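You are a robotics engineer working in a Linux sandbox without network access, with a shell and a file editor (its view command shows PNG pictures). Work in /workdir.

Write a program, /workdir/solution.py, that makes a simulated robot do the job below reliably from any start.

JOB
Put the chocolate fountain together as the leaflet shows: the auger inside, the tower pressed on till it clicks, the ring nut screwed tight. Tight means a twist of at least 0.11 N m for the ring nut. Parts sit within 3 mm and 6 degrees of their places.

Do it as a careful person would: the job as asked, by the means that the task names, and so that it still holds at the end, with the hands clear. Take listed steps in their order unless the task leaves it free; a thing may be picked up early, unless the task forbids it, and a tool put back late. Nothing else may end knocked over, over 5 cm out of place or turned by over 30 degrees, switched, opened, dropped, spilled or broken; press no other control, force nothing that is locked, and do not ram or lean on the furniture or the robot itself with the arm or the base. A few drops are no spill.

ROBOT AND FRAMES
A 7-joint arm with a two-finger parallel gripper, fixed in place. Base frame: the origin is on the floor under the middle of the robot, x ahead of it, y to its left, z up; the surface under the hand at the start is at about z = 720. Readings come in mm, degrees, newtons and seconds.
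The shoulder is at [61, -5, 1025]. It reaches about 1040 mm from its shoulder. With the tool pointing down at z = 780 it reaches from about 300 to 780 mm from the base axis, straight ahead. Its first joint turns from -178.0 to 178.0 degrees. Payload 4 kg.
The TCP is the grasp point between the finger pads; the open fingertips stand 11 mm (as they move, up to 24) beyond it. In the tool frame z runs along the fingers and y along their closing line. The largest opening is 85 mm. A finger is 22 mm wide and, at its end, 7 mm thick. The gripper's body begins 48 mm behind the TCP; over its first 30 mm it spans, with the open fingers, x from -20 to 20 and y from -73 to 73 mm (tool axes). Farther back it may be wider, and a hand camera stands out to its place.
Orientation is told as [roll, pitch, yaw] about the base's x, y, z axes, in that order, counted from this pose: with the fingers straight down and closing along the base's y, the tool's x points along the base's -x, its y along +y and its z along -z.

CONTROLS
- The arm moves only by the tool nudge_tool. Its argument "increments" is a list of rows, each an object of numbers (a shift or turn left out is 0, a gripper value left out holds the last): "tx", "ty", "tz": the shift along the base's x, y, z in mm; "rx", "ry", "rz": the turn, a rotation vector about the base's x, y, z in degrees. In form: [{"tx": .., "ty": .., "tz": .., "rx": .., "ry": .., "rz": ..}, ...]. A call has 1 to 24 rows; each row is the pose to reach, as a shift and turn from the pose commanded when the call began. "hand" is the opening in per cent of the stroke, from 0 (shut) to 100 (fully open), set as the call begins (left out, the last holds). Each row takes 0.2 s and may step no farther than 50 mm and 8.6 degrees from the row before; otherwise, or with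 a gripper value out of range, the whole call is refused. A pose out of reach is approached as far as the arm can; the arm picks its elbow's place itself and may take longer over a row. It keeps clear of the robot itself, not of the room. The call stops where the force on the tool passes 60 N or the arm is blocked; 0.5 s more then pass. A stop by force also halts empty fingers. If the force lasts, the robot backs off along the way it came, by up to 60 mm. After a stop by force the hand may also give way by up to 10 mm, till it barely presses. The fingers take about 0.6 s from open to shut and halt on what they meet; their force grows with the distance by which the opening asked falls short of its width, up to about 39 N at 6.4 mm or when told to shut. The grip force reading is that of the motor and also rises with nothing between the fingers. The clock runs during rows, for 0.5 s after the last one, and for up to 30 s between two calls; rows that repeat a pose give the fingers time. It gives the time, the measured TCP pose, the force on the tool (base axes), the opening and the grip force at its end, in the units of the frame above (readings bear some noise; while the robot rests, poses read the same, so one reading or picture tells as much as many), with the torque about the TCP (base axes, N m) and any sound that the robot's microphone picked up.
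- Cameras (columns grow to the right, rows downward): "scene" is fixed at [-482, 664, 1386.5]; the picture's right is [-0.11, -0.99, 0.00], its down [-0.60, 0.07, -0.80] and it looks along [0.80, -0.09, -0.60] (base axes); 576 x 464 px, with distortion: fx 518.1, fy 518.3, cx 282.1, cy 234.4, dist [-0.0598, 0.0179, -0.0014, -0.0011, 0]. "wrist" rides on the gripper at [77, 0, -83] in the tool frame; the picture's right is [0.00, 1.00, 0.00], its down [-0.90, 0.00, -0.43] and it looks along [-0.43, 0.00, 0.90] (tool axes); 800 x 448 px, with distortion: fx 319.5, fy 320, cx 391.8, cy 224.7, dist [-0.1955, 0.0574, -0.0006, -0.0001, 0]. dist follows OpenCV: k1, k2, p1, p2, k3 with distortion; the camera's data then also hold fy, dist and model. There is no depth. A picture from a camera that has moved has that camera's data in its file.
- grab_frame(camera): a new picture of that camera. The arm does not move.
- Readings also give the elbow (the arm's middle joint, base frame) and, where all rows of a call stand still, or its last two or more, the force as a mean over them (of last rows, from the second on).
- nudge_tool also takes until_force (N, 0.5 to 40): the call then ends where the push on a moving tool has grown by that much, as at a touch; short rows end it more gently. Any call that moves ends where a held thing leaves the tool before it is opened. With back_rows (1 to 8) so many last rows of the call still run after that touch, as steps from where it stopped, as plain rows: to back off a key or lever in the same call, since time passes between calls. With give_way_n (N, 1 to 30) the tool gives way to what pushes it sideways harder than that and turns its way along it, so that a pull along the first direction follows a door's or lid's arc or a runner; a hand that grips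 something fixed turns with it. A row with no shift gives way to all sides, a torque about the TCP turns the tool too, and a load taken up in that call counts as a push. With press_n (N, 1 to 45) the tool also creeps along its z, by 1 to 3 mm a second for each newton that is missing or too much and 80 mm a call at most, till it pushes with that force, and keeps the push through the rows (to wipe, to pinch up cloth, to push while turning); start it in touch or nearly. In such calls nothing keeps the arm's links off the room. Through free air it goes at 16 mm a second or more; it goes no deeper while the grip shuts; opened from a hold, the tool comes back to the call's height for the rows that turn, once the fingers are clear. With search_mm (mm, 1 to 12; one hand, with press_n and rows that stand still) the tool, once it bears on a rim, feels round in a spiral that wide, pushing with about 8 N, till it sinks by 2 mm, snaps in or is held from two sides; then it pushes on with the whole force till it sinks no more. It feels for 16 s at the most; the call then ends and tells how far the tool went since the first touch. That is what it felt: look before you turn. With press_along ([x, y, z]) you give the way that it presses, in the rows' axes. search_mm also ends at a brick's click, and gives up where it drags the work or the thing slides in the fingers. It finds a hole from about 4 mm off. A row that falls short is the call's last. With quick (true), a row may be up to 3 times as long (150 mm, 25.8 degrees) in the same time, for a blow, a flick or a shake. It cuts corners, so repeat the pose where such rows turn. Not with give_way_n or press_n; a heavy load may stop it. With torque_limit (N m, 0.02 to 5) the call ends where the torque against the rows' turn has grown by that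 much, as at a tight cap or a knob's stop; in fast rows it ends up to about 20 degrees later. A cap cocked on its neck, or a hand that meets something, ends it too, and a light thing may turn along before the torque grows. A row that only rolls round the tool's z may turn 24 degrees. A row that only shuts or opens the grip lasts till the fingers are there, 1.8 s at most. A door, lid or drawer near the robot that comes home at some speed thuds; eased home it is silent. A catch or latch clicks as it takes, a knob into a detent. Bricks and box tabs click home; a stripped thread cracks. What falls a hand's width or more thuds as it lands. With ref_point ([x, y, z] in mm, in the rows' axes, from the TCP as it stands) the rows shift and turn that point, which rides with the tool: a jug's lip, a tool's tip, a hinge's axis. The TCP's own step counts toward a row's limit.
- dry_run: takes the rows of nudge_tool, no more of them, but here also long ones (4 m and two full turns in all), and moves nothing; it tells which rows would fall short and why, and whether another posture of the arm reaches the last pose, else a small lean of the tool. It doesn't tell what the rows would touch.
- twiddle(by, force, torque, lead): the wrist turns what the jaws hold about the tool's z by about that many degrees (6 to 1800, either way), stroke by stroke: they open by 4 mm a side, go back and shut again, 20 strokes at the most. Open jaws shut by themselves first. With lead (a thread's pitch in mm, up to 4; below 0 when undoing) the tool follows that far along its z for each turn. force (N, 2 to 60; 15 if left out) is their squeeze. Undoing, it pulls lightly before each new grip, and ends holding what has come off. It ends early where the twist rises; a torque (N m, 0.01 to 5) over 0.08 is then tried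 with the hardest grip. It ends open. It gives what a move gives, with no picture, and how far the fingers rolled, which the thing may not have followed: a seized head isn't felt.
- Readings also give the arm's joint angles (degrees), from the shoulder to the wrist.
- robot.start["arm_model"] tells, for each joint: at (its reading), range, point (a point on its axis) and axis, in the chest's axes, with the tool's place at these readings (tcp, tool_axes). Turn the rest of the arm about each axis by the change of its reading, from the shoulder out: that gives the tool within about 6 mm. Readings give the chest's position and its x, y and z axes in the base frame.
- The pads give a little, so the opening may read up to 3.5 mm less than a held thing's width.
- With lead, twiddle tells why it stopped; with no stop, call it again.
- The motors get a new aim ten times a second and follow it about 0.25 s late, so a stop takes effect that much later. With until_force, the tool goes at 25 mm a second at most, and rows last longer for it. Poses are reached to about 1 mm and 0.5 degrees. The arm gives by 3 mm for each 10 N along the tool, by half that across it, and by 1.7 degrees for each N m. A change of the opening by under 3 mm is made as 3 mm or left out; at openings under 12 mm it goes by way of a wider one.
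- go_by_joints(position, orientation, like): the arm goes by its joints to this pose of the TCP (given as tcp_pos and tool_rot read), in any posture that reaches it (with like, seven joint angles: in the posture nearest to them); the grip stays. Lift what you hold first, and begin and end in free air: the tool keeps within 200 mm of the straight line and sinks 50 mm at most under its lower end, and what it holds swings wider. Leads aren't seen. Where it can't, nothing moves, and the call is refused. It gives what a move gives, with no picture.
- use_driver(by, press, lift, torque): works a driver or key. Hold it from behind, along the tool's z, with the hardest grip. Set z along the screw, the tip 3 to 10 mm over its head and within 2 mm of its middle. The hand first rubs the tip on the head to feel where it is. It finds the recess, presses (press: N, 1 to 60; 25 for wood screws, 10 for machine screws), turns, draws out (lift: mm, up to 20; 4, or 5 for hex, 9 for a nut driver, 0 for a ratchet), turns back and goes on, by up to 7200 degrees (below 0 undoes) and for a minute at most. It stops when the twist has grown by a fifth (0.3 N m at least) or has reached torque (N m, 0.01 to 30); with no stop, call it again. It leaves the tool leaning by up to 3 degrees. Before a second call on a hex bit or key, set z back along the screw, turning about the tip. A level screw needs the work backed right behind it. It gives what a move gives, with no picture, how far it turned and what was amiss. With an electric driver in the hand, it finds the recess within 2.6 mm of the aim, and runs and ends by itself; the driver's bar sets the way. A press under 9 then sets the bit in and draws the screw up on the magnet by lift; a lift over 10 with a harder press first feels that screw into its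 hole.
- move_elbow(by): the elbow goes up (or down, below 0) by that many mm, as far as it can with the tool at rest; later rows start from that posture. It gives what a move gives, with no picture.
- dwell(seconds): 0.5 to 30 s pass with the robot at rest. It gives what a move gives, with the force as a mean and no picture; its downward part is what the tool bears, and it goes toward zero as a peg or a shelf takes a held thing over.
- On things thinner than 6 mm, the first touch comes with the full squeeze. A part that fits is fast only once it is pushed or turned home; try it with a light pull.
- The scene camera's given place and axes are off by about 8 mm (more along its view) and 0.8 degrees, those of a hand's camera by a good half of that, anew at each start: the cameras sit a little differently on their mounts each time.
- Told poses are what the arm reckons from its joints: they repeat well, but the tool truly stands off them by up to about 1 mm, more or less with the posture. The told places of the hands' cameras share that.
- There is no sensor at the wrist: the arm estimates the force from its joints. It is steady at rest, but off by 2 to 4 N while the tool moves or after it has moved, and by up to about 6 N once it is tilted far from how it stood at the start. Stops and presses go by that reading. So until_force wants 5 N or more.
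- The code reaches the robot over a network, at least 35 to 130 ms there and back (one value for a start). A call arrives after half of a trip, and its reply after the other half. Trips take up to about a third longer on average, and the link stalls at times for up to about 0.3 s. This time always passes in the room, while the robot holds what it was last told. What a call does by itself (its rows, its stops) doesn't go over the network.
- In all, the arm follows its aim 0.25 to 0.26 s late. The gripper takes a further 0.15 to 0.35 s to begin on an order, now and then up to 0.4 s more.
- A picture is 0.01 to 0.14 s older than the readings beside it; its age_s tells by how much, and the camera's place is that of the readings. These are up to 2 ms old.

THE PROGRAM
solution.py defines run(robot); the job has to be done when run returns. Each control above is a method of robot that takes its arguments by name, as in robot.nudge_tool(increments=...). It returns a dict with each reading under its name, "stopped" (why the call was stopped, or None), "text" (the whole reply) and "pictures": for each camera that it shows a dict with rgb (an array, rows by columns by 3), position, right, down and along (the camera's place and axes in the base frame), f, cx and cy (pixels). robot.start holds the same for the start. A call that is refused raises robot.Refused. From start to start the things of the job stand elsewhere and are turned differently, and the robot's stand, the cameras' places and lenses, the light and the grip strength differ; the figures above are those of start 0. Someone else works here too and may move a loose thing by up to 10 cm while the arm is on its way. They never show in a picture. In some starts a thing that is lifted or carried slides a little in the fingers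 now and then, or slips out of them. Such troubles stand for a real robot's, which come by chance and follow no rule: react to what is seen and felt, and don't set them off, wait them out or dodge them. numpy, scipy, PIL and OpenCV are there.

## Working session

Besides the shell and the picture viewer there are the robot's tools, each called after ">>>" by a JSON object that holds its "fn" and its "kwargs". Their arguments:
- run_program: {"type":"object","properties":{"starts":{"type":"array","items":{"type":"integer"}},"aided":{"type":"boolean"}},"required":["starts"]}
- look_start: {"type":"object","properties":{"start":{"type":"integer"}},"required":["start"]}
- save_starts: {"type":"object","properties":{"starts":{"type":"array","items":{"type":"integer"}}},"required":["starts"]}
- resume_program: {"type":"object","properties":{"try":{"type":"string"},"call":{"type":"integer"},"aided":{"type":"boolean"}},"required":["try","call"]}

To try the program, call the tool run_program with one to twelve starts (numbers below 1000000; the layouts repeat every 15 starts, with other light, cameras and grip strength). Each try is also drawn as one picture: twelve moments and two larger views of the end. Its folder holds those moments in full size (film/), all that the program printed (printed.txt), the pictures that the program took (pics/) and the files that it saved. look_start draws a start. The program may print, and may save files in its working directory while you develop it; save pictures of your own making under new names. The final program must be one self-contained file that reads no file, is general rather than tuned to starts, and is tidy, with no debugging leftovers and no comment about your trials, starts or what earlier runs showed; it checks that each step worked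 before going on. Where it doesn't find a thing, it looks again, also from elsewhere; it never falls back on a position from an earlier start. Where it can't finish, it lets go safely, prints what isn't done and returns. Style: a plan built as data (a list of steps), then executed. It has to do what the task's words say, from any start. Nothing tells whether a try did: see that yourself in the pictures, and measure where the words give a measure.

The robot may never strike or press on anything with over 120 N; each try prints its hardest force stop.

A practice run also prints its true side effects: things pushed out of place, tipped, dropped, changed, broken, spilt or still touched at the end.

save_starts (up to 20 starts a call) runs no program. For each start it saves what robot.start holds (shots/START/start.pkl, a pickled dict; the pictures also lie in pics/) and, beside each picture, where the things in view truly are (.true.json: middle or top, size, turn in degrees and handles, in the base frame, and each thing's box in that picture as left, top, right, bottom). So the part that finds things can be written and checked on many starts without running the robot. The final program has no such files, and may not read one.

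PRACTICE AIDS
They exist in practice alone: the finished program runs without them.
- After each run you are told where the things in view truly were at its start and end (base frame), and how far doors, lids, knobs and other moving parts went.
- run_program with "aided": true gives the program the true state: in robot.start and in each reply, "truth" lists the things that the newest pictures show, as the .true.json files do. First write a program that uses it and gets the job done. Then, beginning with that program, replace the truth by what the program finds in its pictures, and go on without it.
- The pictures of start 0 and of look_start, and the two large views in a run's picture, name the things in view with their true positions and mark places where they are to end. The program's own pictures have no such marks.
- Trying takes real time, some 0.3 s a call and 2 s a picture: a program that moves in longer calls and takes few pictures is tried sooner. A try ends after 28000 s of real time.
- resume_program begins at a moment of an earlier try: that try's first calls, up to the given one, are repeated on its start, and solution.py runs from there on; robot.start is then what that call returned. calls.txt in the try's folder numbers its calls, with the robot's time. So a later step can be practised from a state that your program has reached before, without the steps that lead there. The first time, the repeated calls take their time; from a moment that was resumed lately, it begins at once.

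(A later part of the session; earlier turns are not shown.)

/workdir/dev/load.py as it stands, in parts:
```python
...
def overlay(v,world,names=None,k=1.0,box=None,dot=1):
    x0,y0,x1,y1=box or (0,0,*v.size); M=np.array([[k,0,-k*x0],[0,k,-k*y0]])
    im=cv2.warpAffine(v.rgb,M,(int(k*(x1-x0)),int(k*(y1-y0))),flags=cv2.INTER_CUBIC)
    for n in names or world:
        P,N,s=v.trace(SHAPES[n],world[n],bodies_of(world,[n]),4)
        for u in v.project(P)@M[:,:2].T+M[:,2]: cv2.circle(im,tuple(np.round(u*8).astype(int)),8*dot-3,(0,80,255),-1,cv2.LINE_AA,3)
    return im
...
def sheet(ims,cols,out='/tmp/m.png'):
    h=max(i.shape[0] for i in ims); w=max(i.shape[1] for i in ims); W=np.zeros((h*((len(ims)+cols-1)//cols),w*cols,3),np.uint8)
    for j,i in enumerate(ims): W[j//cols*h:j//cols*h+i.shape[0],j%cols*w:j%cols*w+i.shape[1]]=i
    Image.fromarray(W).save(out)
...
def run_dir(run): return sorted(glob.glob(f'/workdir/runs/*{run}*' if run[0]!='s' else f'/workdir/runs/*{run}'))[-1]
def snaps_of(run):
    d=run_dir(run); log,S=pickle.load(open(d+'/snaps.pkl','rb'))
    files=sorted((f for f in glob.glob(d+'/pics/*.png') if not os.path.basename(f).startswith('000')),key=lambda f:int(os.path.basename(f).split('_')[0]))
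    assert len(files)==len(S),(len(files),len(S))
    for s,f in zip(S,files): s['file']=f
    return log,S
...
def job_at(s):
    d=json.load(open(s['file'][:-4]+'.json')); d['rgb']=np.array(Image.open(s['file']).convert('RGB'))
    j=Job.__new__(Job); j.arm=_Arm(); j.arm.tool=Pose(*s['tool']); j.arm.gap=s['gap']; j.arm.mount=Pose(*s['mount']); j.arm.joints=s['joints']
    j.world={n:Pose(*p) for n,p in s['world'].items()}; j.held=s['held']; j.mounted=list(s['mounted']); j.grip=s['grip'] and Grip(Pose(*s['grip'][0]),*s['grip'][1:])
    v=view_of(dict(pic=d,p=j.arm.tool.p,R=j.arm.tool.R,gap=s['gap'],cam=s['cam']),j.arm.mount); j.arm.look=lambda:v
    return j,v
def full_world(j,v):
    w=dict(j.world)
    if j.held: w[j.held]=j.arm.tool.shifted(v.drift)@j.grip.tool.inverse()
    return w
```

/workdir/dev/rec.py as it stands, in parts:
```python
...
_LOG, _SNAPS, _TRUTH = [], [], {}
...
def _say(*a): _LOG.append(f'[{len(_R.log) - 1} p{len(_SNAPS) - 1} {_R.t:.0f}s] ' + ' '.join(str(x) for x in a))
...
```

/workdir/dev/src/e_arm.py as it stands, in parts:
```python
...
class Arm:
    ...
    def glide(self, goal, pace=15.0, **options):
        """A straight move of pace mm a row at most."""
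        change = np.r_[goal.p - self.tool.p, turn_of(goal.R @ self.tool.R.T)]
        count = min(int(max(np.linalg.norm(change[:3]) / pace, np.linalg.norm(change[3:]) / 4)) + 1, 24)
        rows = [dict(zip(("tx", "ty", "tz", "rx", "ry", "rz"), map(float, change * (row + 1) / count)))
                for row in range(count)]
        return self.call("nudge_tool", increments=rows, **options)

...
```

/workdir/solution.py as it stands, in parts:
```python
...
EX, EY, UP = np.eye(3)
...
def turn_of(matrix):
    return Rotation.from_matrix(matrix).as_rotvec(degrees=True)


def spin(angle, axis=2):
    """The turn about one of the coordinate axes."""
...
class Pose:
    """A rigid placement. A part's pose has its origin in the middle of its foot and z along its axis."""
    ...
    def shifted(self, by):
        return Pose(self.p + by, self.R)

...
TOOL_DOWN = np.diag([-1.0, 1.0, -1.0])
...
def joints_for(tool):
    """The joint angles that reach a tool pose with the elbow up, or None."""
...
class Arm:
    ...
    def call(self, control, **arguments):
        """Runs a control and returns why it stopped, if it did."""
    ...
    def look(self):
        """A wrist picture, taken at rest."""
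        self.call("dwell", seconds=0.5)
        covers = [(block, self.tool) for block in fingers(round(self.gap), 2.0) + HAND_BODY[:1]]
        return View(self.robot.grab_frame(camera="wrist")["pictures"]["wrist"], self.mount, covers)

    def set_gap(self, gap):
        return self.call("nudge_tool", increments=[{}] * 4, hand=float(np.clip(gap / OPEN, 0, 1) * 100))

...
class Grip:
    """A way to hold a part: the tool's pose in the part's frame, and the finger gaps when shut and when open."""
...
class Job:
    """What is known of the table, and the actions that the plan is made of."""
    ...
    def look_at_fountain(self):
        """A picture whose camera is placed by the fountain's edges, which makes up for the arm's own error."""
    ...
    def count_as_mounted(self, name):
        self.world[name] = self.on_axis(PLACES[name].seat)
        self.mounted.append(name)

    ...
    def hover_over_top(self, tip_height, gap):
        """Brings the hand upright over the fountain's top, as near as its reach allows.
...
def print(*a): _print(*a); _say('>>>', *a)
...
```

```bash
cd /workdir; cat > /tmp/a.py <<'E'
exec(open('/workdir/dev/load.py').read())
log,S=snaps_of('015')
for i in list(range(472,492))+list(range(518,528))+list(range(552,557)):
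    n,kw,r=log[i]
    if 'tcp_pos' in r: print(i,n,{k:(v if k!='increments' else (len(v),[round(x,1) for x in v[-1].values()])) for k,v in kw.items() if k not in('like','orientation','position')},r['tcp_pos'],r['tool_rot'],r['ft_force'],r['torque'][2],r['finger_gap'],r['joint angles'],r.get('heard',''))
print(log[484][2]['text'][:900]); print(log[616][2]['text'][:900])
E
python3 /tmp/a.py | cut -c1-330; grep -n twiddle runs/00[4-9]*/solution.py | cut -c1-200; grep -h -i "twid\|pop" runs/00[4-9]*/printed.txt | cut -c1-250
```

```text
473 go_by_joints {} [624.8, 220.1, 1018.3] [0.0, -0.1, -118.8] [0.4, -1.8, 0.0] 0.13 56.1 [20.2, 44.0, -2.7, 45.9, 1.9, 90.1, 39.0] 
474 go_by_joints {} [624.9, 220.2, 978.7] [0.0, -0.1, -118.9] [-0.8, -1.5, 1.4] 0.21 56.1 [20.8, 44.5, -1.0, 52.3, 0.8, 83.3, 39.5] 
475 nudge_tool {'increments': (4, []), 'hand': 63.52941176470588} [624.9, 220.2, 978.7] [0.0, -0.1, -118.9] [-0.7, -1.3, 1.0] 0.2 56.1 [20.8, 44.4, -1.0, 52.4, 0.8, 83.3, 39.5] 
476 dwell {'seconds': 0.5} [624.9, 220.2, 978.7] [0.0, -0.1, -118.9] [-0.5, -1.5, 1.1] 0.22 56.1 [20.8, 44.4, -1.0, 52.4, 0.8, 83.3, 39.5] 
478 nudge_tool {'increments': (8, [0.9, -0.3, -29.4, 0.1, -0.0, 0.2]), 'until_force': 10} [625.9, 219.8, 948.4] [0.0, -0.1, -118.9] [-0.7, -0.5, 0.8] -0.08 56.1 [20.6, 45.4, -1.1, 56.0, 0.9, 78.7, 39.5] 
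479 nudge_tool {'increments': (1, [-0.1, 0.1, 0.9, 0.1, -0.0, 0.2])} [625.7, 219.4, 949.9] [0.1, 0.3, -118.4] [-0.4, -0.7, 0.1] -0.01 56.1 [20.4, 45.0, -1.4, 56.7, 0.9, 78.0, 40.1] 
480 nudge_tool {'increments': (1, [0.1, 0.5, -0.6, -0.2, 0.2, -0.3])} [626.0, 220.4, 949.1] [0.0, -0.1, -118.9] [-0.3, -0.8, -0.2] -0.01 56.1 [20.7, 45.5, -1.1, 55.8, 0.9, 78.8, 39.4] 
481 nudge_tool {'increments': (1, [-0.2, -0.5, 0.2, 0.1, -0.0, 0.2])} [625.9, 220.4, 949.5] [0.0, -0.1, -118.9] [-0.1, -1.1, -0.1] 0.0 56.1 [20.7, 45.4, -1.1, 55.8, 0.9, 78.8, 39.4] 
482 nudge_tool {'increments': (1, [-0.1, -0.5, -0.2, 0.1, -0.0, 0.2])} [626.0, 219.3, 950.0] [0.1, -0.1, -118.3] [-0.7, -0.7, -0.6] 0.16 56.1 [20.6, 45.3, -1.3, 56.0, 1.0, 78.7, 40.0] 
483 nudge_tool {'increments': (1, [-0.2, 0.6, -0.7, 0.1, 0.0, -0.4])} [625.3, 219.9, 948.4] [-0.4, 0.5, -118.9] [-0.9, -0.9, 0.8] 0.23 56.1 [20.2, 45.1, -1.5, 56.6, 0.5, 78.2, 39.8] 
484 twiddle {'by': 300, 'force': 20, 'torque': 0.2, 'lead': 2.0} [624.5, 219.0, 947.7] [-0.1, -0.2, 57.0] [-1.3, -3.0, -1.5] 0.08 39.9 [36.8, 47.6, 37.0, 58.2, -26.8, 81.4, -128.6] pop
485 nudge_tool {'increments': (4, []), 'hand': 0.0} [624.5, 219.2, 947.7] [-0.1, -0.2, 57.0] [-0.9, -3.3, -1.5] 0.07 39.9 [36.8, 47.6, 37.1, 58.2, -26.8, 81.4, -128.6] 
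486 nudge_tool {'increments': (6, []), 'press_n': 22, 'press_along': [0, 0, -1]} [624.9, 219.5, 942.8] [-0.3, -0.9, 57.0] [-2.7, -3.4, 18.5] 0.06 39.6 [36.9, 47.4, 36.9, 59.6, -27.1, 79.7, -128.2] 
487 nudge_tool {'increments': (6, []), 'press_n': 28, 'press_along': [0, 0, -1]} [625.4, 219.9, 939.0] [-0.3, -1.0, 57.1] [-5.5, -5.0, 28.6] 0.26 39.6 [36.8, 47.6, 36.7, 59.9, -27.2, 79.2, -128.0] 
488 nudge_tool {'increments': (6, []), 'press_n': 34, 'press_along': [0, 0, -1]} [625.6, 220.0, 938.8] [-0.3, -1.1, 57.1] [-6.9, -5.3, 33.9] 0.26 39.6 [36.8, 47.6, 36.6, 59.9, -27.3, 79.1, -127.9] 
489 nudge_tool {'increments': (3, [0.0, 0.0, 2.0, 0.0, 0.0, 0.0])} [625.1, 219.8, 939.1] [-0.3, -1.1, 57.1] [-7.5, -4.7, 31.0] 0.13 39.6 [36.8, 47.6, 36.6, 60.0, -27.2, 79.1, -127.9] snap
490 nudge_tool {'increments': (4, []), 'hand': 63.52941176470588} [625.1, 219.8, 939.2] [-0.2, -0.8, 57.1] [-0.4, -2.6, -0.9] 0.03 53.5 [36.8, 47.5, 36.6, 59.9, -27.1, 79.3, -128.0] 
491 nudge_tool {'increments': (24, [0.7, 0.1, 3.0, 0.9, 0.9, -175.8])} [626.3, 218.6, 934.5] [1.0, -0.8, -10.8] [0.9, -1.3, 25.0] 0.02 57.8 [49.3, 71.0, 100.0, 61.6, -78.5, 106.7, -175.3] 
518 nudge_tool {'increments': (4, []), 'hand': 85.52941176470588} [625.6, 219.8, 957.9] [-0.1, 0.1, 174.9] [-0.7, 0.4, -0.5] 0.09 72.9 [47.7, 60.9, 81.4, 57.0, -61.1, 98.9, 4.3] 
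519 nudge_tool {'increments': (10, [-0.1, -0.1, 45.0, 0.0, 0.0, 0.0]), 'until_force': 15} [625.4, 219.1, 1003.0] [-0.1, 0.1, 174.9] [-2.0, -0.8, -1.7] -0.04 72.9 [45.6, 58.2, 82.2, 50.7, -60.4, 104.0, 1.4] 
520 go_by_joints {} [626.5, 218.0, 1043.8] [-0.2, -0.1, 174.8] [-1.2, -0.8, 1.2] 0.12 72.9 [21.0, 44.2, 0.5, 40.9, -0.6, 94.9, -25.9] 
521 go_by_joints {} [625.2, 220.0, 976.4] [0.1, -0.2, -118.7] [0.8, -0.2, -0.8] 0.05 72.9 [20.7, 44.6, -1.4, 52.5, 1.2, 83.1, 39.5] 
522 nudge_tool {'increments': (4, []), 'hand': 63.52941176470588} [625.2, 220.0, 976.4] [0.1, -0.2, -118.7] [0.5, -0.5, -0.8] 0.05 54.1 [20.7, 44.6, -1.4, 52.5, 1.2, 83.1, 39.5] 
523 dwell {'seconds': 0.5} [625.2, 220.0, 976.4] [0.1, -0.2, -118.7] [0.7, -0.6, -0.8] 0.05 54.1 [20.7, 44.6, -1.4, 52.5, 1.2, 83.1, 39.5] 
525 nudge_tool {'increments': (8, [0.3, 0.0, -28.5, 0.2, -0.0, -0.0]), 'until_force': 10} [625.5, 220.2, 948.0] [0.1, 0.1, -118.7] [0.0, -0.6, -1.1] 0.26 54.1 [20.4, 45.2, -1.6, 56.6, 1.2, 78.1, 39.5] 
526 twiddle {'by': 300, 'force': 20, 'torque': 0.2, 'lead': 2.0} [625.6, 220.0, 947.8] [0.0, 0.1, -159.9] [-1.3, -0.5, -0.6] 0.13 39.6 [24.2, 45.1, 7.1, 56.8, -5.1, 78.2, 2.0] pop
527 nudge_tool {'increments': (4, []), 'hand': 0.0} [625.7, 219.9, 947.8] [0.0, 0.1, -159.9] [-1.7, -0.4, -0.7] 0.12 39.6 [24.2, 45.1, 7.0, 56.8, -5.1, 78.2, 2.0] 
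552 nudge_tool {'increments': (4, []), 'hand': 63.52941176470588} [624.9, 220.1, 976.8] [-0.2, 0.2, -118.9] [0.4, -0.5, -0.9] -0.08 54.8 [20.7, 44.4, -0.8, 52.8, 0.3, 82.7, 39.9] 
553 dwell {'seconds': 0.5} [624.9, 220.1, 976.8] [-0.2, 0.2, -118.9] [0.4, -0.7, -0.8] -0.07 54.8 [20.7, 44.4, -0.8, 52.8, 0.3, 82.7, 39.9] 
555 nudge_tool {'increments': (8, [1.9, 0.2, -29.5, -0.3, -0.1, 0.2]), 'until_force': 10} [627.0, 220.2, 947.4] [0.3, 0.0, -118.9] [-1.0, -1.0, 0.6] 0.28 54.8 [20.9, 45.4, -0.7, 56.4, 0.7, 78.1, 39.6] 
556 twiddle {'by': 300, 'force': 20, 'torque': 0.2, 'lead': 2.0} [625.5, 220.0, 946.6] [-0.3, 0.3, 121.3] [-2.2, -1.4, -1.9] 0.13 58.7 [29.6, 45.5, 19.2, 57.6, -13.7, 78.5, -71.9] pop
time: 740.5
tcp_pos: [624.5, 219.0, 947.7]
tool_rot: [-0.1, -0.2, 57.0]
ft_force: [-1.3, -3.0, -1.5]
torque: [0.11, -0.11, 0.08]
finger_gap: 39.9
grip_force: 26.0
joint angles: [36.8, 47.6, 37.0, 58.2, -26.8, 81.4, -128.6]
elbow: [315.0, 181.9, 1306.1]
chest position: [0.1, 0.0, 1024.9]
chest axes: [[1.0, 0.0, 0.0], [0.0, 1.0, 0.0], [0.0, 0.0, 1.0]]
heard: pop
fingers rolled: 184.0
strokes: 2
stopped: it has come off its thread and is still held
time: 1163.7
tcp_pos: [626.4, 219.8, 941.6]
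tool_rot: [0.1, -0.3, -142.3]
ft_force: [-0.2, -1.7, -1.5]
mean force: [-0.29, -1.55, -1.45]
torque: [0.18, -0.07, 0.08]
finger_gap: 59.7
grip_force: 0.1
joint angles: [17.5, 46.3, -8.7, 56.1, 6.6, 78.3, 12.8]
elbow: [350.9, 86.0, 1316.0]
chest position: [-0.0, 0.1, 1024.8]
chest axes: [[1.0, 0.0, 0.0], [0.0, 1.0, 0.0], [0.0, 0.0, 1.0]]
fingers rolled: 242.0
strokes: 4
stopped: the twist at the wrist rose to the torque asked for
runs/009_start1/solution.py:78:        rep=a.note(robot.twiddle(by=720,force=20,torque=0.2,lead=2)); a.show('twiddle'); print(rep.keys()) if i==0 else 0; a.pic(); a.T(n)
     >> ['heard: pop', 'fingers rolled: 122.0', 'strokes: 2', 'stopped: it has come off its thread and is still held']
twiddle t 381.9 [624.6, 220.5, 947.6] [0.0, 0.2, 68.3] F [0.6, -1.2, 0.1] T [0.12, -0.03, -0.26] gap 40.0 30.5 J [32, 46, 26, 57, -19, 80, -122] it has come off its thread and is still held
```

```bash
cd /workdir; cat > dev/mkexp.py <<'E'
# usage: mkexp.py RUN PICINDEX EXPFILE  -> solution.py that restores the job's state as at that picture; prints the call to resume from
import sys,pickle,glob,base64
exec(open('/workdir/dev/load.py').read())
log,S=snaps_of(sys.argv[1]); s=dict(S[int(sys.argv[2])]); s.pop('truth')
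src=''.join(open(f).read() for f in sorted(glob.glob('/workdir/dev/src/*.py')))
L=lambda x: [L(y) for y in x] if isinstance(x,(tuple,list)) else x.tolist() if hasattr(x,'tolist') else {k:L(v) for k,v in x.items()} if isinstance(x,dict) else x
src+=f'''
_S={L(s)!r}
def restored(robot):
    j=Job(robot); j.arm.mount=Pose(*_S['mount']); j.world={{n:Pose(*p) for n,p in _S['world'].items()}}; j.held=_S['held']; j.mounted=list(_S['mounted'])
    j.grip=_S['grip'] and Grip(Pose(*_S['grip'][0]),*_S['grip'][1:]); j.arm.tower_clicked='tower' in j.mounted
    return j
'''+open(sys.argv[3]).read()+open('/workdir/dev/rec.py').read()
open('/workdir/solution.py','w').write(src); compile(src,'x','exec'); print('resume',run_dir(sys.argv[1]),'call',s['i']-1)
E
cat > /tmp/e1.py <<'E'
def run(robot):
    j=restored(robot); a=j.arm; j.count_as_mounted('ring nut')
    def show(t):
        r=robot.log[-1][2]; _say(t,a.tool.p,turn_of(a.tool.R@TOOL_DOWN)[:2],'F',np.array(r.get('mean force',r['ft_force'])).round(2).tolist(),'T',r['torque'],'gap',a.gap,r['grip_force'],a.joints)
    def byj(tool,like):
        return a.call('go_by_joints',position=tool.p.tolist(),orientation=Rotation.from_matrix(tool.R@TOOL_DOWN).as_euler('xyz',degrees=True).tolist(),like=list(map(float,like)))
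    tool=j.hover_over_top(200,40); a.set_gap(54)
    v=j.look_at_fountain(); tool=tool.shifted(-v.drift); _say('goal',tool.p)
    # J7 only, in free air
    t0=tool.shifted(30*UP); q=joints_for(t0); byj(t0,q); show('hover')
    for ang in (90,180,-60,0):
        q2=q.copy(); q2[6]-=ang; byj(t0@Pose(R=spin(ang)),q2); show(f'roll {ang}')
    q=joints_for(tool); byj(tool,q); show('down'); a.call('dwell',seconds=.5); show('dwell')
    a.set_gap(44); show('44'); a.set_gap(40); show('40'); a.set_gap(37); show('37')
    q2=q.copy(); q2[6]-=90; byj(tool@Pose(R=spin(90)),q2); show('turn 90')
    q2=q.copy(); q2[6]-=180; byj(tool@Pose(R=spin(180)),q2); show('turn 180')
    a.set_gap(48); show('open'); q2=q.copy(); q2[6]+=90; byj(tool@Pose(R=spin(-90)),q2); show('back')
    a.set_gap(0); show('shut')
    d=a.tool.R[:,1]
    for k in range(8):
        a.call('nudge_tool',increments=[dict(tx=float(.3*d[0]),ty=float(.3*d[1]))]*3); show(f'side {k}')
        if not a.tower_clicked: break
    a.look()
E
python3 dev/mkexp.py 015 82 /tmp/e1.py
```

```text
resume /workdir/runs/015_start16 call 471
```

>>> {"fn": "resume_program", "kwargs": {"try": "015_start16", "call": 471, "aided": true}}

```text
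start 16: the program ran to its end; ended at 792 s after 23 calls; force stops 0; side effects: fountain nut is still touched; picture: runs/016_start16/film.png
truly, at the start (base frame, mm): crown middle [440.0, 479.0, 731.0], turned 151.0 degrees; fountain bowl middle [625.0, 425.0, 745.0], turned -90.0 degrees; auger middle [670.0, 70.0, 787.0], turned -90.0 degrees; large tier middle [468.0, -52.0, 739.0], turned -83.0 degrees; medium tier middle [495.0, 340.0, 739.0], turned -90.0 degrees; small tier middle [451.0, 143.0, 739.0], turned -25.0 degrees; fountain tower middle [677.0, -75.0, 748.0], turned 3.0 degrees; ring nut middle [738.0, 179.0, 735.0], turned -97.0 degrees; chocolate fountain kit board middle [580.0, 220.0, 730.0], turned -90.0 degrees; fountain base middle [625.0, 220.0, 763.0], turned -90.0 degrees
truly, at the end (base frame, mm): crown middle [626.0, 220.0, 912.0], turned 28.0 degrees; fountain bowl middle [625.0, 220.0, 797.0], turned -166.0 degrees; auger middle [625.0, 220.0, 847.0], turned -70.0 degrees; large tier middle [625.0, 220.0, 834.0], turned -131.0 degrees; medium tier middle [626.0, 220.0, 860.0], turned -177.0 degrees; small tier middle [626.0, 220.0, 886.0], turned -1.0 degrees; fountain tower middle [626.0, 220.0, 854.0], turned 96.0 degrees; ring nut middle [626.0, 220.0, 927.0], turned -25.0 degrees; fountain base middle [625.0, 220.0, 763.0], turned -90.0 degrees; chocolate fountain kit board middle [580.0, 220.0, 730.0], turned -90.0 degrees; chocolate fountain leaflet middle [924.0, 194.0, 853.0], turned -99.0 degrees
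```

```bash
cd /workdir; cut -c1-230 runs/016_start16/log.txt
```

```text
[5 p0 725s] goal [625.5 219.7 949.2]
[6 p0 726s] hover [625.1 220.1 979.5] [ 0.1 -0.1] F [0.2, -1.8, -0.2] T [0.18, 0.28, 0.01] gap 56.1 0.0 [20.5 44.3 -1.5 52.4  1.1 83.2 39.5]
[7 p0 731s] roll 90 [625.6 219.7 979.4] [-0.2 -0.1] F [-1.1, -1.0, -0.3] T [0.04, 0.15, 0.14] gap 56.1 0.1 [ 21.7  44.3   1.5  52.4  -1.   83.2 -49.4]
[8 p0 737s] roll 180 [625.4 219.8 979.3] [-0.2 -0.1] F [0.1, 0.5, 0.2] T [-0.05, 0.04, -0.02] gap 56.1 0.1 [  22.6   44.3    3.3   52.5   -2.2   83.2 -138.6]
[9 p0 749s] roll -60 [626.  219.9 979. ] [ 0.1 -0.1] F [0.2, -1.9, 0.9] T [0.12, 0.18, 0.06] gap 56.1 0.0 [20.  44.5 -2.7 52.2  1.9 83.2 99.1]
[10 p0 753s] roll 0 [625.5 220.2 978.9] [-0.1 -0.1] F [-0.8, -1.5, 0.2] T [0.18, 0.03, 0.08] gap 56.1 0.0 [21.6 44.6  1.1 52.1 -0.7 83.5 40.5]
[11 p0 754s] down [625.6 219.8 949.1] [-0.2  0. ] F [-1.5, -1.5, 0.2] T [0.07, 0.07, 0.14] gap 56.1 0.1 [21.5 45.3  0.9 56.1 -0.6 78.7 40.5]
[12 p0 755s] dwell [625.6 219.9 949.1] [-0.1 -0.1] F [-1.27, -1.35, 0.14] T [0.05, 0.08, 0.13] gap 56.1 0.0 [21.5 45.3  0.9 56.1 -0.6 78.7 40.5]
[13 p0 757s] 44 [625.6 219.9 949.1] [-0.1 -0.1] F [-1.29, -1.34, 0.12] T [0.05, 0.11, 0.13] gap 43.9 0.2 [21.5 45.3  0.9 56.1 -0.6 78.7 40.5]
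[14 p0 759s] 40 [625.3 220.1 949.1] [-0.2  0. ] F [-1.83, -1.23, 0.09] T [0.11, 0.08, 0.06] gap 39.9 0.7 [21.5 45.3  0.9 56.1 -0.6 78.8 40.5]
[15 p0 760s] 37 [625.2 220.1 949.3] [-0.2  0.1] F [-2.35, -0.92, 0.16] T [0.11, 0.07, 0.06] gap 39.9 17.4 [21.4 45.3  0.8 56.  -0.7 78.9 40.6]
[16 p0 766s] go_by_joints heard pop |  [625.6, 219.8, 948.6] [-0.4, -1.1, 0.2] 39.9 
[16 p0 766s] turn 90 [625.6 219.8 948.6] [0.2 0.1] F [-0.4, -1.1, 0.2] T [0.21, 0.04, -0.05] gap 39.9 18.1 [ 21.5  45.3   0.8  56.2  -0.6  78.6 -49.7]
[17 p0 771s] turn 180 [625.5 219.7 948.8] [0.  0.1] F [0.2, -0.5, 1.6] T [0.04, 0.16, -0.06] gap 39.9 17.5 [  22.    45.3    2.1   56.1   -1.5   78.8 -139.1]
[18 p0 774s] nudge_tool heard snap |  [625.6, 219.7, 948.9] [0.4, -1.8, 2.0] 47.9 
[18 p0 774s] open [625.6 219.7 948.9] [0.  0.1] F [0.32, -1.21, 1.18] T [0.22, 0.15, 0.04] gap 47.9 0.1 [  22.    45.3    2.1   56.1   -1.5   78.8 -139.1]
[19 p0 788s] back [625.7 219.8 949.1] [0.2 0. ] F [-2.0, -1.0, 0.4] T [0.0, -0.11, 0.05] gap 47.9 0.0 [ 19.9  45.2  -2.6  56.4   1.7  78.3 129.3]
[20 p0 790s] nudge_tool heard pop |  [625.9, 219.6, 949.4] [-2.1, -1.7, 0.5] 39.9 
[20 p0 790s] shut [625.9 219.6 949.4] [0.  0.1] F [-2.2, -1.47, 0.49] T [0.15, -0.14, 0.15] gap 39.9 26.1 [ 20.   45.4  -2.5  56.    1.8  78.7 129.1]
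[21 p0 791s] side 0 [625.9 219.6 949.4] [0.  0.1] F [-2.12, -1.64, 0.5] T [0.16, -0.14, 0.13] gap 39.9 26.2 [ 20.   45.4  -2.5  56.    1.8  78.7 129.1]
[23 p1 792s] CPU 1 s
```

```bash
cd /workdir; cat > /tmp/e0.py <<'E'
def prep(robot):
    global j,a
    j=restored(robot); a=j.arm; j.count_as_mounted('ring nut')
def show(t):
    r=_R.log[-1][2]; _say(t,a.tool.p,'F',np.array(r.get('mean force',r['ft_force'])).round(1).tolist(),'Tz',r['torque'][2],'gap',a.gap,r['grip_force'],'CLICKED' if a.tower_clicked else 'popped')
def byj(tool,like):
    return a.call('go_by_joints',position=tool.p.tolist(),orientation=Rotation.from_matrix(tool.R@TOOL_DOWN).as_euler('xyz',degrees=True).tolist(),like=list(map(float,like)))
def step(d,n=2,**k): return a.call('nudge_tool',increments=[dict(tx=float(d[0]),ty=float(d[1]),tz=float(d[2]))]*n,**k)
def yaws():
    a.look(); _say('TRUTH',{n:(t['centre'],t['yaw'],t['tilt']) for n,t in _TRUTH.items() if n in('tower','ring nut','base')})
E
cat /tmp/e0.py - > /tmp/e1.py <<'E'
def run(robot):
    prep(robot)
    tool=j.hover_over_top(200,40); a.set_gap(54)
    v=j.look_at_fountain(); tool=tool.shifted(-v.drift); _say('goal',tool.p)
    q=joints_for(tool); byj(tool,q); show('down'); yaws()
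    a.set_gap(44); a.set_gap(37); show('37')
    for nm,d in (('y',a.tool.R[:,1]),('x',a.tool.R[:,0])):
        c=0
        for sg in (1,-1):
            for k in range(14):
                step(sg*.25*d); c+=sg*.25; show(f'{nm} {c}')
                if not a.tower_clicked: break
            for k in range(14):
                step(-sg*.25*d); c-=sg*.25; show(f'{nm} {c}')
                if a.tower_clicked: break
        step(-c*d); show('mid')
    for k in range(12):
        step(.5*UP); show(f'up {k}')
        if not a.tower_clicked: break
    for k in range(16):
        step(-.5*UP); show(f'down {k}')
        if a.tower_clicked: break
    yaws()
E
python3 dev/mkexp.py 015 82 /tmp/e1.py
```

```text
resume /workdir/runs/015_start16 call 471
```

>>> {"fn": "resume_program", "kwargs": {"try": "015_start16", "call": 471, "aided": true}}

```text
start 16: the program ran to its end; ended at 809 s after 91 calls; force stops 0; side effects: fountain nut is still touched; picture: runs/017_start16/film.png
truly, at the start (base frame, mm): crown middle [440.0, 479.0, 731.0], turned 151.0 degrees; fountain bowl middle [625.0, 425.0, 745.0], turned -90.0 degrees; auger middle [670.0, 70.0, 787.0], turned -90.0 degrees; large tier middle [468.0, -52.0, 739.0], turned -83.0 degrees; medium tier middle [495.0, 340.0, 739.0], turned -90.0 degrees; small tier middle [451.0, 143.0, 739.0], turned -25.0 degrees; fountain tower middle [677.0, -75.0, 748.0], turned 3.0 degrees; ring nut middle [738.0, 179.0, 735.0], turned -97.0 degrees; chocolate fountain kit board middle [580.0, 220.0, 730.0], turned -90.0 degrees; fountain base middle [625.0, 220.0, 763.0], turned -90.0 degrees
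truly, at the end (base frame, mm): crown middle [626.0, 220.0, 912.0], turned 130.0 degrees; fountain bowl middle [625.0, 219.0, 797.0], turned -166.0 degrees; auger middle [625.0, 220.0, 847.0], turned -70.0 degrees; large tier middle [626.0, 219.0, 833.0], turned -29.0 degrees; medium tier middle [625.0, 219.0, 859.0], turned -75.0 degrees; small tier middle [626.0, 219.0, 885.0], turned 101.0 degrees; fountain tower middle [625.0, 220.0, 854.0], turned -162.0 degrees; ring nut middle [626.0, 220.0, 927.0], turned 155.0 degrees; fountain base middle [625.0, 220.0, 763.0], turned -90.0 degrees; chocolate fountain kit board middle [580.0, 220.0, 730.0], turned -90.0 degrees; chocolate fountain leaflet middle [924.0, 194.0, 853.0], turned -99.0 degrees
```

```bash
cd /workdir; grep -v heard runs/017_start16/log.txt | cut -d']' -f2- | cut -c1-200
```

```text
 goal [625.6 219.7 949.1]
 down [625.8 219.8 949. ] F [-0.9, -2.2, 0.0] Tz 0.12 gap 56.1 0.0 CLICKED
 TRUTH {'tower': ([625.0, 220.0, 854.0], -162.0, 0), 'ring nut': ([625.0, 220.0, 927.0], 155.0, 0), 'base': ([625.0, 220.0, 763.0], -90.0, 0)}
 37 [625.3 220.2 949.3] F [-1.2, -1.7, 0.4] Tz -0.07 gap 39.9 17.8 popped
 y 0.25 [625.8 219.8 949.4] F [-1.7, -1.0, 0.6] Tz 0.09 gap 39.9 17.7 popped
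 y 0.0 [625.9 219.7 949.4] F [-1.7, -0.9, 1.0] Tz 0.09 gap 39.9 17.7 popped
 y -0.25 [625.7 219.8 949.4] F [-1.5, -1.0, 0.6] Tz 0.09 gap 39.9 17.5 popped
 y -0.5 [625.7 219.8 949.4] F [-1.5, -1.0, 0.5] Tz 0.09 gap 39.9 17.4 popped
 y -0.75 [625.  220.4 949.4] F [-0.8, -1.4, 0.3] Tz 0.1 gap 39.9 16.7 popped
 y -1.0 [625.  220.4 949.4] F [-0.7, -1.5, 0.5] Tz 0.1 gap 39.9 17.4 popped
 y -1.25 [625.  220.4 949.4] F [-0.6, -1.5, 0.2] Tz 0.1 gap 39.9 17.7 popped
 y -1.5 [625.  220.4 949.4] F [-0.7, -1.4, 0.2] Tz 0.1 gap 39.9 17.3 popped
 y -1.75 [624.6 220.7 949.4] F [0.6, -2.0, 0.4] Tz 0.13 gap 39.9 17.3 popped
 y -2.0 [624.5 220.9 949.4] F [0.5, -1.8, 0.3] Tz 0.14 gap 39.9 17.6 popped
 y -2.25 [624.5 220.9 949.4] F [0.3, -2.2, 0.3] Tz 0.13 gap 39.9 17.2 popped
 y -2.5 [623.8 220.7 949.7] F [1.3, -1.6, 0.8] Tz 0.07 gap 39.9 17.2 popped
 y -2.75 [623.8 220.7 949.7] F [1.3, -1.6, 0.6] Tz 0.07 gap 39.9 17.3 popped
 y -3.0 [623.8 220.7 949.7] F [1.5, -1.6, 0.9] Tz 0.08 gap 39.9 17.2 popped
 y -3.25 [623.8 220.7 949.7] F [1.2, -1.6, 0.7] Tz 0.08 gap 39.9 17.8 popped
 y -3.5 [623.6 221.  949.7] F [1.7, -2.1, 0.6] Tz 0.08 gap 39.9 17.5 popped
 y -3.25 [623.6 221.1 949.7] F [1.5, -2.1, 0.4] Tz 0.07 gap 39.9 17.1 popped
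 y -3.0 [623.6 221.1 949.7] F [1.6, -2.2, 0.7] Tz 0.08 gap 39.9 17.6 popped
 y -2.75 [624.  221.  949.7] F [0.7, -1.8, 0.6] Tz 0.09 gap 39.9 17.7 popped
 y -2.5 [624.  221.  949.7] F [1.0, -1.7, 0.5] Tz 0.09 gap 39.9 17.5 popped
 y -2.25 [624.  221.  949.7] F [0.9, -1.8, 0.6] Tz 0.08 gap 39.9 16.9 popped
 y -2.0 [624.3 220.9 949.6] F [0.5, -1.6, 0.7] Tz 0.08 gap 39.9 17.9 popped
 y -1.75 [624.3 220.8 949.6] F [0.4, -1.4, 0.5] Tz 0.08 gap 39.9 17.1 popped
 y -1.5 [624.3 220.9 949.4] F [0.3, -1.6, 0.6] Tz 0.08 gap 39.9 17.5 popped
 y -1.25 [624.3 220.9 949.4] F [0.5, -1.4, 0.7] Tz 0.08 gap 39.9 17.7 popped
 y -1.0 [625.  220.3 949.3] F [-0.8, -0.5, 1.0] Tz 0.04 gap 39.9 17.0 popped
 y -0.75 [625.  220.2 949.3] F [-1.0, -0.4, 1.1] Tz 0.03 gap 39.9 17.4 popped
 y -0.5 [625.  220.1 949.3] F [-0.8, -0.3, 1.1] Tz 0.03 gap 39.9 17.1 popped
 y -0.25 [625.  220.1 949.3] F [-0.8, -0.3, 1.1] Tz 0.03 gap 39.9 17.5 popped
 y 0.0 [625.  220.1 949.3] F [-0.7, -0.3, 1.0] Tz 0.03 gap 39.9 17.2 popped
 mid [625.  220.1 949.3] F [-0.8, -0.4, 1.1] Tz 0.03 gap 39.9 17.4 popped
 x 0.25 [625.1 220.1 949.3] F [-0.6, -0.4, 1.1] Tz 0.02 gap 39.9 17.3 popped
 x 0.0 [625.1 220.1 949.3] F [-0.7, -0.3, 1.1] Tz 0.03 gap 39.9 17.9 popped
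 x -0.25 [625.1 220.1 949.3] F [-0.8, -0.3, 0.9] Tz 0.03 gap 39.9 17.2 popped
 x -0.5 [625.5 219.7 949.3] F [-0.7, 0.0, 1.0] Tz 0.06 gap 39.9 17.6 popped
 x -0.75 [625.6 219.6 949.3] F [-0.7, 0.1, 1.0] Tz 0.06 gap 39.9 17.0 popped
 x -1.0 [624.9 219.2 949.6] F [0.0, -0.2, 0.8] Tz 0.07 gap 39.9 17.4 popped
 x -1.25 [624.9 219.2 949.5] F [0.2, -0.2, 0.8] Tz 0.07 gap 39.9 17.5 popped
 x -1.5 [624.9 219.2 949.5] F [0.1, -0.2, 0.9] Tz 0.07 gap 39.9 17.1 popped
 x -1.75 [624.9 219.2 949.5] F [0.1, -0.2, 1.0] Tz 0.07 gap 39.9 17.1 popped
 x -2.0 [624.9 219.2 949.5] F [0.1, -0.3, 0.8] Tz 0.08 gap 39.9 17.2 popped
 x -2.25 [624.6 217.9 949.8] F [-0.1, 0.1, 1.2] Tz -0.1 gap 39.9 17.9 popped
 x -2.5 [624.7 217.9 949.8] F [-0.2, 0.1, 1.4] Tz -0.11 gap 39.9 17.8 popped
 x -2.75 [624.6 217.9 949.8] F [-0.3, 0.4, 1.5] Tz -0.1 gap 39.9 17.0 popped
 x -3.0 [624.6 217.9 949.8] F [-0.4, 0.1, 1.5] Tz -0.1 gap 39.9 17.4 popped
 x -3.25 [624.2 217.6 950. ] F [0.3, 1.0, 3.5] Tz -0.13 gap 39.9 17.5 popped
 x -3.5 [624.2 217.6 949.9] F [0.1, 0.8, 3.7] Tz -0.14 gap 39.9 17.3 popped
 x -3.25 [624.2 217.6 949.9] F [0.2, 0.5, 3.7] Tz -0.14 gap 39.9 17.0 popped
 x -3.0 [624.2 217.5 949.9] F [0.1, 0.7, 3.8] Tz -0.14 gap 39.9 17.2 popped
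 x -2.75 [624.2 217.5 949.9] F [0.3, 0.5, 4.1] Tz -0.14 gap 39.9 17.5 popped
 x -2.5 [624.8 218.2 949.6] F [-0.5, 0.2, 3.5] Tz -0.09 gap 39.9 17.7 popped
 x -2.25 [624.8 218.2 949.6] F [-0.6, 0.5, 3.5] Tz -0.09 gap 39.9 18.3 popped
 x -2.0 [624.9 218.2 949.6] F [-0.6, 0.1, 3.5] Tz -0.09 gap 39.9 17.8 popped
 x -1.75 [624.9 218.2 949.6] F [-0.7, 0.2, 3.6] Tz -0.08 gap 39.9 17.7 popped
 x -1.5 [624.9 218.3 949.6] F [-0.5, 0.1, 3.3] Tz -0.09 gap 39.9 17.1 popped
 x -1.25 [624.9 218.7 949.7] F [-0.4, -0.1, 1.8] Tz 0.08 gap 39.9 17.2 popped
 x -1.0 [624.9 218.7 949.7] F [-0.5, -0.2, 0.8] Tz 0.09 gap 39.9 17.4 popped
 x -0.75 [624.9 218.7 949.7] F [-0.2, -0.2, 0.9] Tz 0.09 gap 39.9 17.2 popped
 x -0.5 [625.4 219.5 949.3] F [-0.8, -0.9, 0.8] Tz 0.1 gap 39.9 17.5 popped
 x -0.25 [625.4 219.5 949.3] F [-0.9, -1.0, 0.7] Tz 0.1 gap 39.9 16.6 popped
 x 0.0 [625.4 219.5 949.3] F [-0.7, -1.0, 0.8] Tz 0.11 gap 39.9 17.5 popped
 mid [625.4 219.5 949.3] F [-0.7, -0.9, 0.8] Tz 0.1 gap 39.9 17.3 popped
 up 0 [625.4 219.5 949.3] F [-0.8, -0.7, 0.8] Tz 0.11 gap 39.9 17.6 popped
 down 0 [625.4 219.5 949.3] F [-0.5, -0.8, 0.7] Tz 0.11 gap 39.9 17.7 popped
 down 1 [625.3 219.6 949.3] F [-1.0, -0.9, 2.7] Tz 0.11 gap 39.9 17.6 popped
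 down 2 [625.2 219.6 949.3] F [-0.8, -0.6, 3.2] Tz 0.1 gap 39.9 17.4 popped
 down 3 [625.1 219.7 949.2] F [-1.1, -0.8, 4.7] Tz 0.11 gap 39.9 17.8 popped
 down 4 [625.1 219.7 949.2] F [-1.2, -0.7, 4.6] Tz 0.11 gap 39.9 17.6 popped
 down 5 [625.1 219.7 949.2] F [-1.4, -0.8, 6.1] Tz 0.11 gap 39.9 17.0 popped
 down 6 [625.1 219.7 949.2] F [-1.4, -1.0, 6.0] Tz 0.11 gap 39.9 17.6 popped
 down 7 [625.1 219.7 949.2] F [-1.6, -1.1, 7.2] Tz 0.12 gap 39.9 17.3 popped
 down 8 [625.1 219.7 949.2] F [-1.7, -1.1, 7.3] Tz 0.12 gap 39.9 17.4 popped
 down 9 [625.2 219.7 949.2] F [-2.1, -1.4, 8.5] Tz 0.11 gap 39.9 17.3 popped
 down 10 [625.2 219.7 949.2] F [-1.9, -1.3, 8.6] Tz 0.12 gap 39.9 17.4 popped
 down 11 [625.2 219.8 949.2] F [-2.0, -1.4, 10.0] Tz 0.11 gap 39.9 18.0 popped
 down 12 [625.3 219.8 949.2] F [-2.3, -1.4, 10.0] Tz 0.11 gap 39.9 18.0 popped
 down 13 [625.3 219.8 949.2] F [-2.4, -1.6, 11.3] Tz 0.12 gap 39.9 17.3 popped
 down 14 [625.3 219.8 949.2] F [-2.3, -1.5, 11.3] Tz 0.13 gap 39.9 17.4 popped
 down 15 [625.5 219.8 949.2] F [-2.8, -1.8, 12.6] Tz 0.12 gap 39.9 17.1 popped
 TRUTH {'tower': ([625.0, 220.0, 854.0], -162.0, 0), 'ring nut': ([626.0, 220.0, 927.0], 155.0, 0), 'base': ([625.0, 220.0, 763.0], -90.0, 0)}
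 CPU 2 s
```

```bash
cd /workdir; cat >> /tmp/e0.py <<'E'
def recover(tool):
    a.set_gap(50); show('opened')
    if a.tower_clicked: return
    up=tool.shifted(18*UP); a.glide(up,pace=5); a.set_gap(28); byj(up,joints_for(up)); show('over')
    a.glide(up.shifted(-14*UP),pace=1.5,until_force=5); show('touch')
    for f in (10,16,22,28):
        if a.tower_clicked: break
        a.call("nudge_tool", increments=[{}] * 5, press_n=f, press_along=[0, 0, -1]); show(f'press {f}')
    byj(up,joints_for(up)); show('lifted'); a.set_gap(50)
E
cat /tmp/e0.py - > /tmp/e1.py <<'E'
def run(robot):
    prep(robot)
    tool=j.hover_over_top(200,40); a.set_gap(48)
    v=j.look_at_fountain(); tool=tool.shifted(-v.drift); _say('goal',tool.p)
    for k in range(12):
        byj(tool,joints_for(tool)); show('down')
        st=a.call('twiddle',by=180,force=3,lead=2,torque=0.07); show('tw'); yaws()
        if not a.tower_clicked: recover(tool)
        z=_TRUTH['ring nut']['centre'][2]; tool=tool.shifted((z+22.2-tool.p[2])*UP)
        if st and 'twist' in st: break
E
python3 dev/mkexp.py 015 82 /tmp/e1.py
```

```text
resume /workdir/runs/015_start16 call 471
```

>>> {"fn": "resume_program", "kwargs": {"try": "015_start16", "call": 471, "aided": true}}

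```text
start 16: the program ran to its end; ended at 863 s after 34 calls; force stops 0; side effects: none; picture: runs/018_start16/film.png
truly, at the start (base frame, mm): crown middle [440.0, 479.0, 731.0], turned 151.0 degrees; fountain bowl middle [625.0, 425.0, 745.0], turned -90.0 degrees; auger middle [670.0, 70.0, 787.0], turned -90.0 degrees; large tier middle [468.0, -52.0, 739.0], turned -83.0 degrees; medium tier middle [495.0, 340.0, 739.0], turned -90.0 degrees; small tier middle [451.0, 143.0, 739.0], turned -25.0 degrees; fountain tower middle [677.0, -75.0, 748.0], turned 3.0 degrees; ring nut middle [738.0, 179.0, 735.0], turned -97.0 degrees; chocolate fountain kit board middle [580.0, 220.0, 730.0], turned -90.0 degrees; fountain base middle [625.0, 220.0, 763.0], turned -90.0 degrees
truly, at the end (base frame, mm): crown middle [625.0, 220.0, 912.0], turned 55.0 degrees; fountain bowl middle [625.0, 220.0, 797.0], turned -166.0 degrees; auger middle [625.0, 220.0, 847.0], turned -70.0 degrees; large tier middle [625.0, 220.0, 833.0], turned -104.0 degrees; medium tier middle [625.0, 220.0, 859.0], turned -151.0 degrees; small tier middle [625.0, 220.0, 885.0], turned 25.0 degrees; fountain tower middle [625.0, 221.0, 854.0], turned 122.0 degrees; ring nut middle [625.0, 221.0, 921.0], turned 37.0 degrees; fountain base middle [625.0, 220.0, 763.0], turned -90.0 degrees; chocolate fountain kit board middle [580.0, 220.0, 730.0], turned -90.0 degrees; chocolate fountain leaflet middle [924.0, 194.0, 853.0], turned -99.0 degrees
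```

```bash
cd /workdir; cat runs/018_start16/log.txt | cut -d']' -f2- | sed 's/\.0,/,/g; s/\.0\]/]/g' | cut -c1-200
```

```text
 goal [625.5 219.7 949.2]
 down [625.1 220.  949. ] F [-1.7, -0.5, -0.1] Tz 0.12 gap 47.9 0.0 CLICKED
 twiddle heard None |  [624.3, 218.7, 948.8] [-0.5, -0.7, -1.3] 60.1 180.0
 tw [624.3 218.7 948.8] F [-0.6, -0.7, -1.2] Tz -0.05 gap 60.1 0.0 CLICKED
 TRUTH {'tower': ([625, 220, 854], -162, 0), 'ring nut': ([625, 220, 926], -25, 0), 'base': ([625, 220, 763], -90, 0)}
 down [625.2 219.6 948.1] F [-0.1, -1.8, 0.4] Tz 0.02 gap 60.1 0.0 CLICKED
 twiddle heard None |  [624.3, 218.8, 947.6] [-0.6, -1.3, -1.3] 60.1 180.0
 tw [624.3 218.8 947.6] F [-0.6, -1.4, -1.3] Tz 0.23 gap 60.1 0.1 CLICKED
 TRUTH {'tower': ([625, 220, 854], -162, 0), 'ring nut': ([625, 220, 925], 155, 0), 'base': ([625, 220, 763], -90, 0)}
 down [625.5 220.3 947.4] F [0.4, -1, -0.4] Tz -0.07 gap 60.1 0.1 CLICKED
 twiddle heard pop | it has come off its thread and is still held [624.6, 218.6, 946.2] [0.3, -2.2, 0.7] 39.9 143.0
 tw [624.6 218.6 946.2] F [0.3, -2.2, 0.7] Tz -0.06 gap 39.9 25.7 popped
 TRUTH {'tower': ([625, 221, 854], -165, 0), 'ring nut': ([625, 221, 924], 12, 0), 'base': ([625, 220, 763], -90, 0)}
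 nudge_tool heard snap |  [624.5, 218.6, 946.2] [-0.4, -2.2, 0.8] 50.2 
 opened [624.5 218.6 946.2] F [-0.2, -2.2, 0.6] Tz -0.06 gap 50.2 0.1 CLICKED
 down [625.7 220.2 946.3] F [-0.4, -1.3, 0.1] Tz -0.16 gap 50.2 0.0 CLICKED
 twiddle heard None |  [623.9, 219.3, 946] [-0.8, -0.4, -0.3] 58.4 180.0
 tw [623.9 219.3 946. ] F [-0.8, -0.6, -0.2] Tz 0.1 gap 58.4 0.1 CLICKED
 TRUTH {'tower': ([625, 220, 854], 155, 0), 'ring nut': ([625, 220, 924], -168, 0), 'base': ([625, 220, 763], -90, 0)}
 down [625.6 219.7 946.2] F [0.1, -2.1, -0.8] Tz 0.0 gap 58.4 0.0 CLICKED
 twiddle heard None |  [624, 219.7, 945.8] [-0.7, -0.7, 0.1] 58.4 180.0
 tw [624.  219.7 945.8] F [-0.5, -0.8, 0] Tz 0.11 gap 58.4 0.1 CLICKED
 TRUTH {'tower': ([625, 221, 854], 122, 0), 'ring nut': ([625, 221, 923], 13, 0), 'base': ([625, 220, 763], -90, 0)}
 down [625.5 219.9 945. ] F [0.5, -1, -1.2] Tz 0.11 gap 58.4 0.0 CLICKED
 twiddle heard None |  [624.4, 219.8, 944.2] [-1.7, -0.7, -0.7] 58.1 180.0
 tw [624.4 219.8 944.2] F [-1.6, -0.5, -0.7] Tz 0.1 gap 58.1 0.1 CLICKED
 TRUTH {'tower': ([625, 221, 854], 122, 0), 'ring nut': ([625, 221, 922], -166, 0), 'base': ([625, 220, 763], -90, 0)}
 down [625.3 219.9 944.4] F [-1.3, -1.5, -0.7] Tz -0.09 gap 58.1 0.2 CLICKED
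 twiddle heard None | the twist at the wrist rose to the torque asked for [624.8, 219.5, 943.9] [-1.9, 0, -0.7] 58.1 143.0
 tw [624.8 219.5 943.9] F [-1.8, 0.1, -0.7] Tz 0.08 gap 58.1 0.0 CLICKED
 TRUTH {'tower': ([625, 221, 854], 122, 0), 'ring nut': ([625, 221, 921], 37, 0), 'base': ([625, 220, 763], -90, 0)}
 CPU 3 s
```

```bash
cd /workdir
cat > /tmp/a.py <<'E'
exec(open('/workdir/dev/load.py').read())
log,S=snaps_of('015'); ims=[]
for k in (13,14,21,22):
    j,v=job_at(S[k]); ims.append(overlay(v,full_world(j,v),['bowl']))
sheet(ims,2)
for i in range(56,67): 
    n,kw,r=log[i]
    if 'tcp_pos' in r: print(i,n,r['tcp_pos'],r['tool_rot'],r['ft_force'],r['finger_gap'],r['grip_force'])
E
python3 /tmp/a.py
```

```text
57 nudge_tool [545.7, 469.8, 775.6] [24.9, -0.2, -120.1] [0.0, 1.7, 2.9] 30.0 0.0
58 nudge_tool [548.9, 468.7, 767.1] [24.9, -0.1, -120.1] [-0.3, 1.7, 2.4] 30.0 0.1
59 nudge_tool [549.9, 468.2, 766.7] [25.0, 0.3, -119.6] [-0.8, 0.4, 2.5] 30.0 0.0
60 nudge_tool [549.7, 468.6, 766.6] [25.4, -0.2, -120.1] [0.0, 1.2, 2.7] 30.0 0.1
61 nudge_tool [548.7, 467.9, 766.2] [24.9, -0.1, -120.0] [0.9, 1.2, 1.9] 30.0 0.1
62 nudge_tool [549.4, 468.6, 767.6] [24.8, -0.1, -120.1] [1.2, 1.3, 1.3] 30.0 0.2
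63 nudge_tool [549.4, 468.5, 767.2] [24.7, -0.1, -120.1] [1.3, 1.2, 1.3] 5.0 23.3
64 nudge_tool [549.4, 468.3, 803.0] [24.6, -0.1, -120.0] [1.4, 1.0, -1.7] 4.3 23.1
65 dwell [549.4, 467.8, 801.9] [24.9, 0.2, -120.1] [0.8, 1.5, -1.3] 4.3 22.8
```

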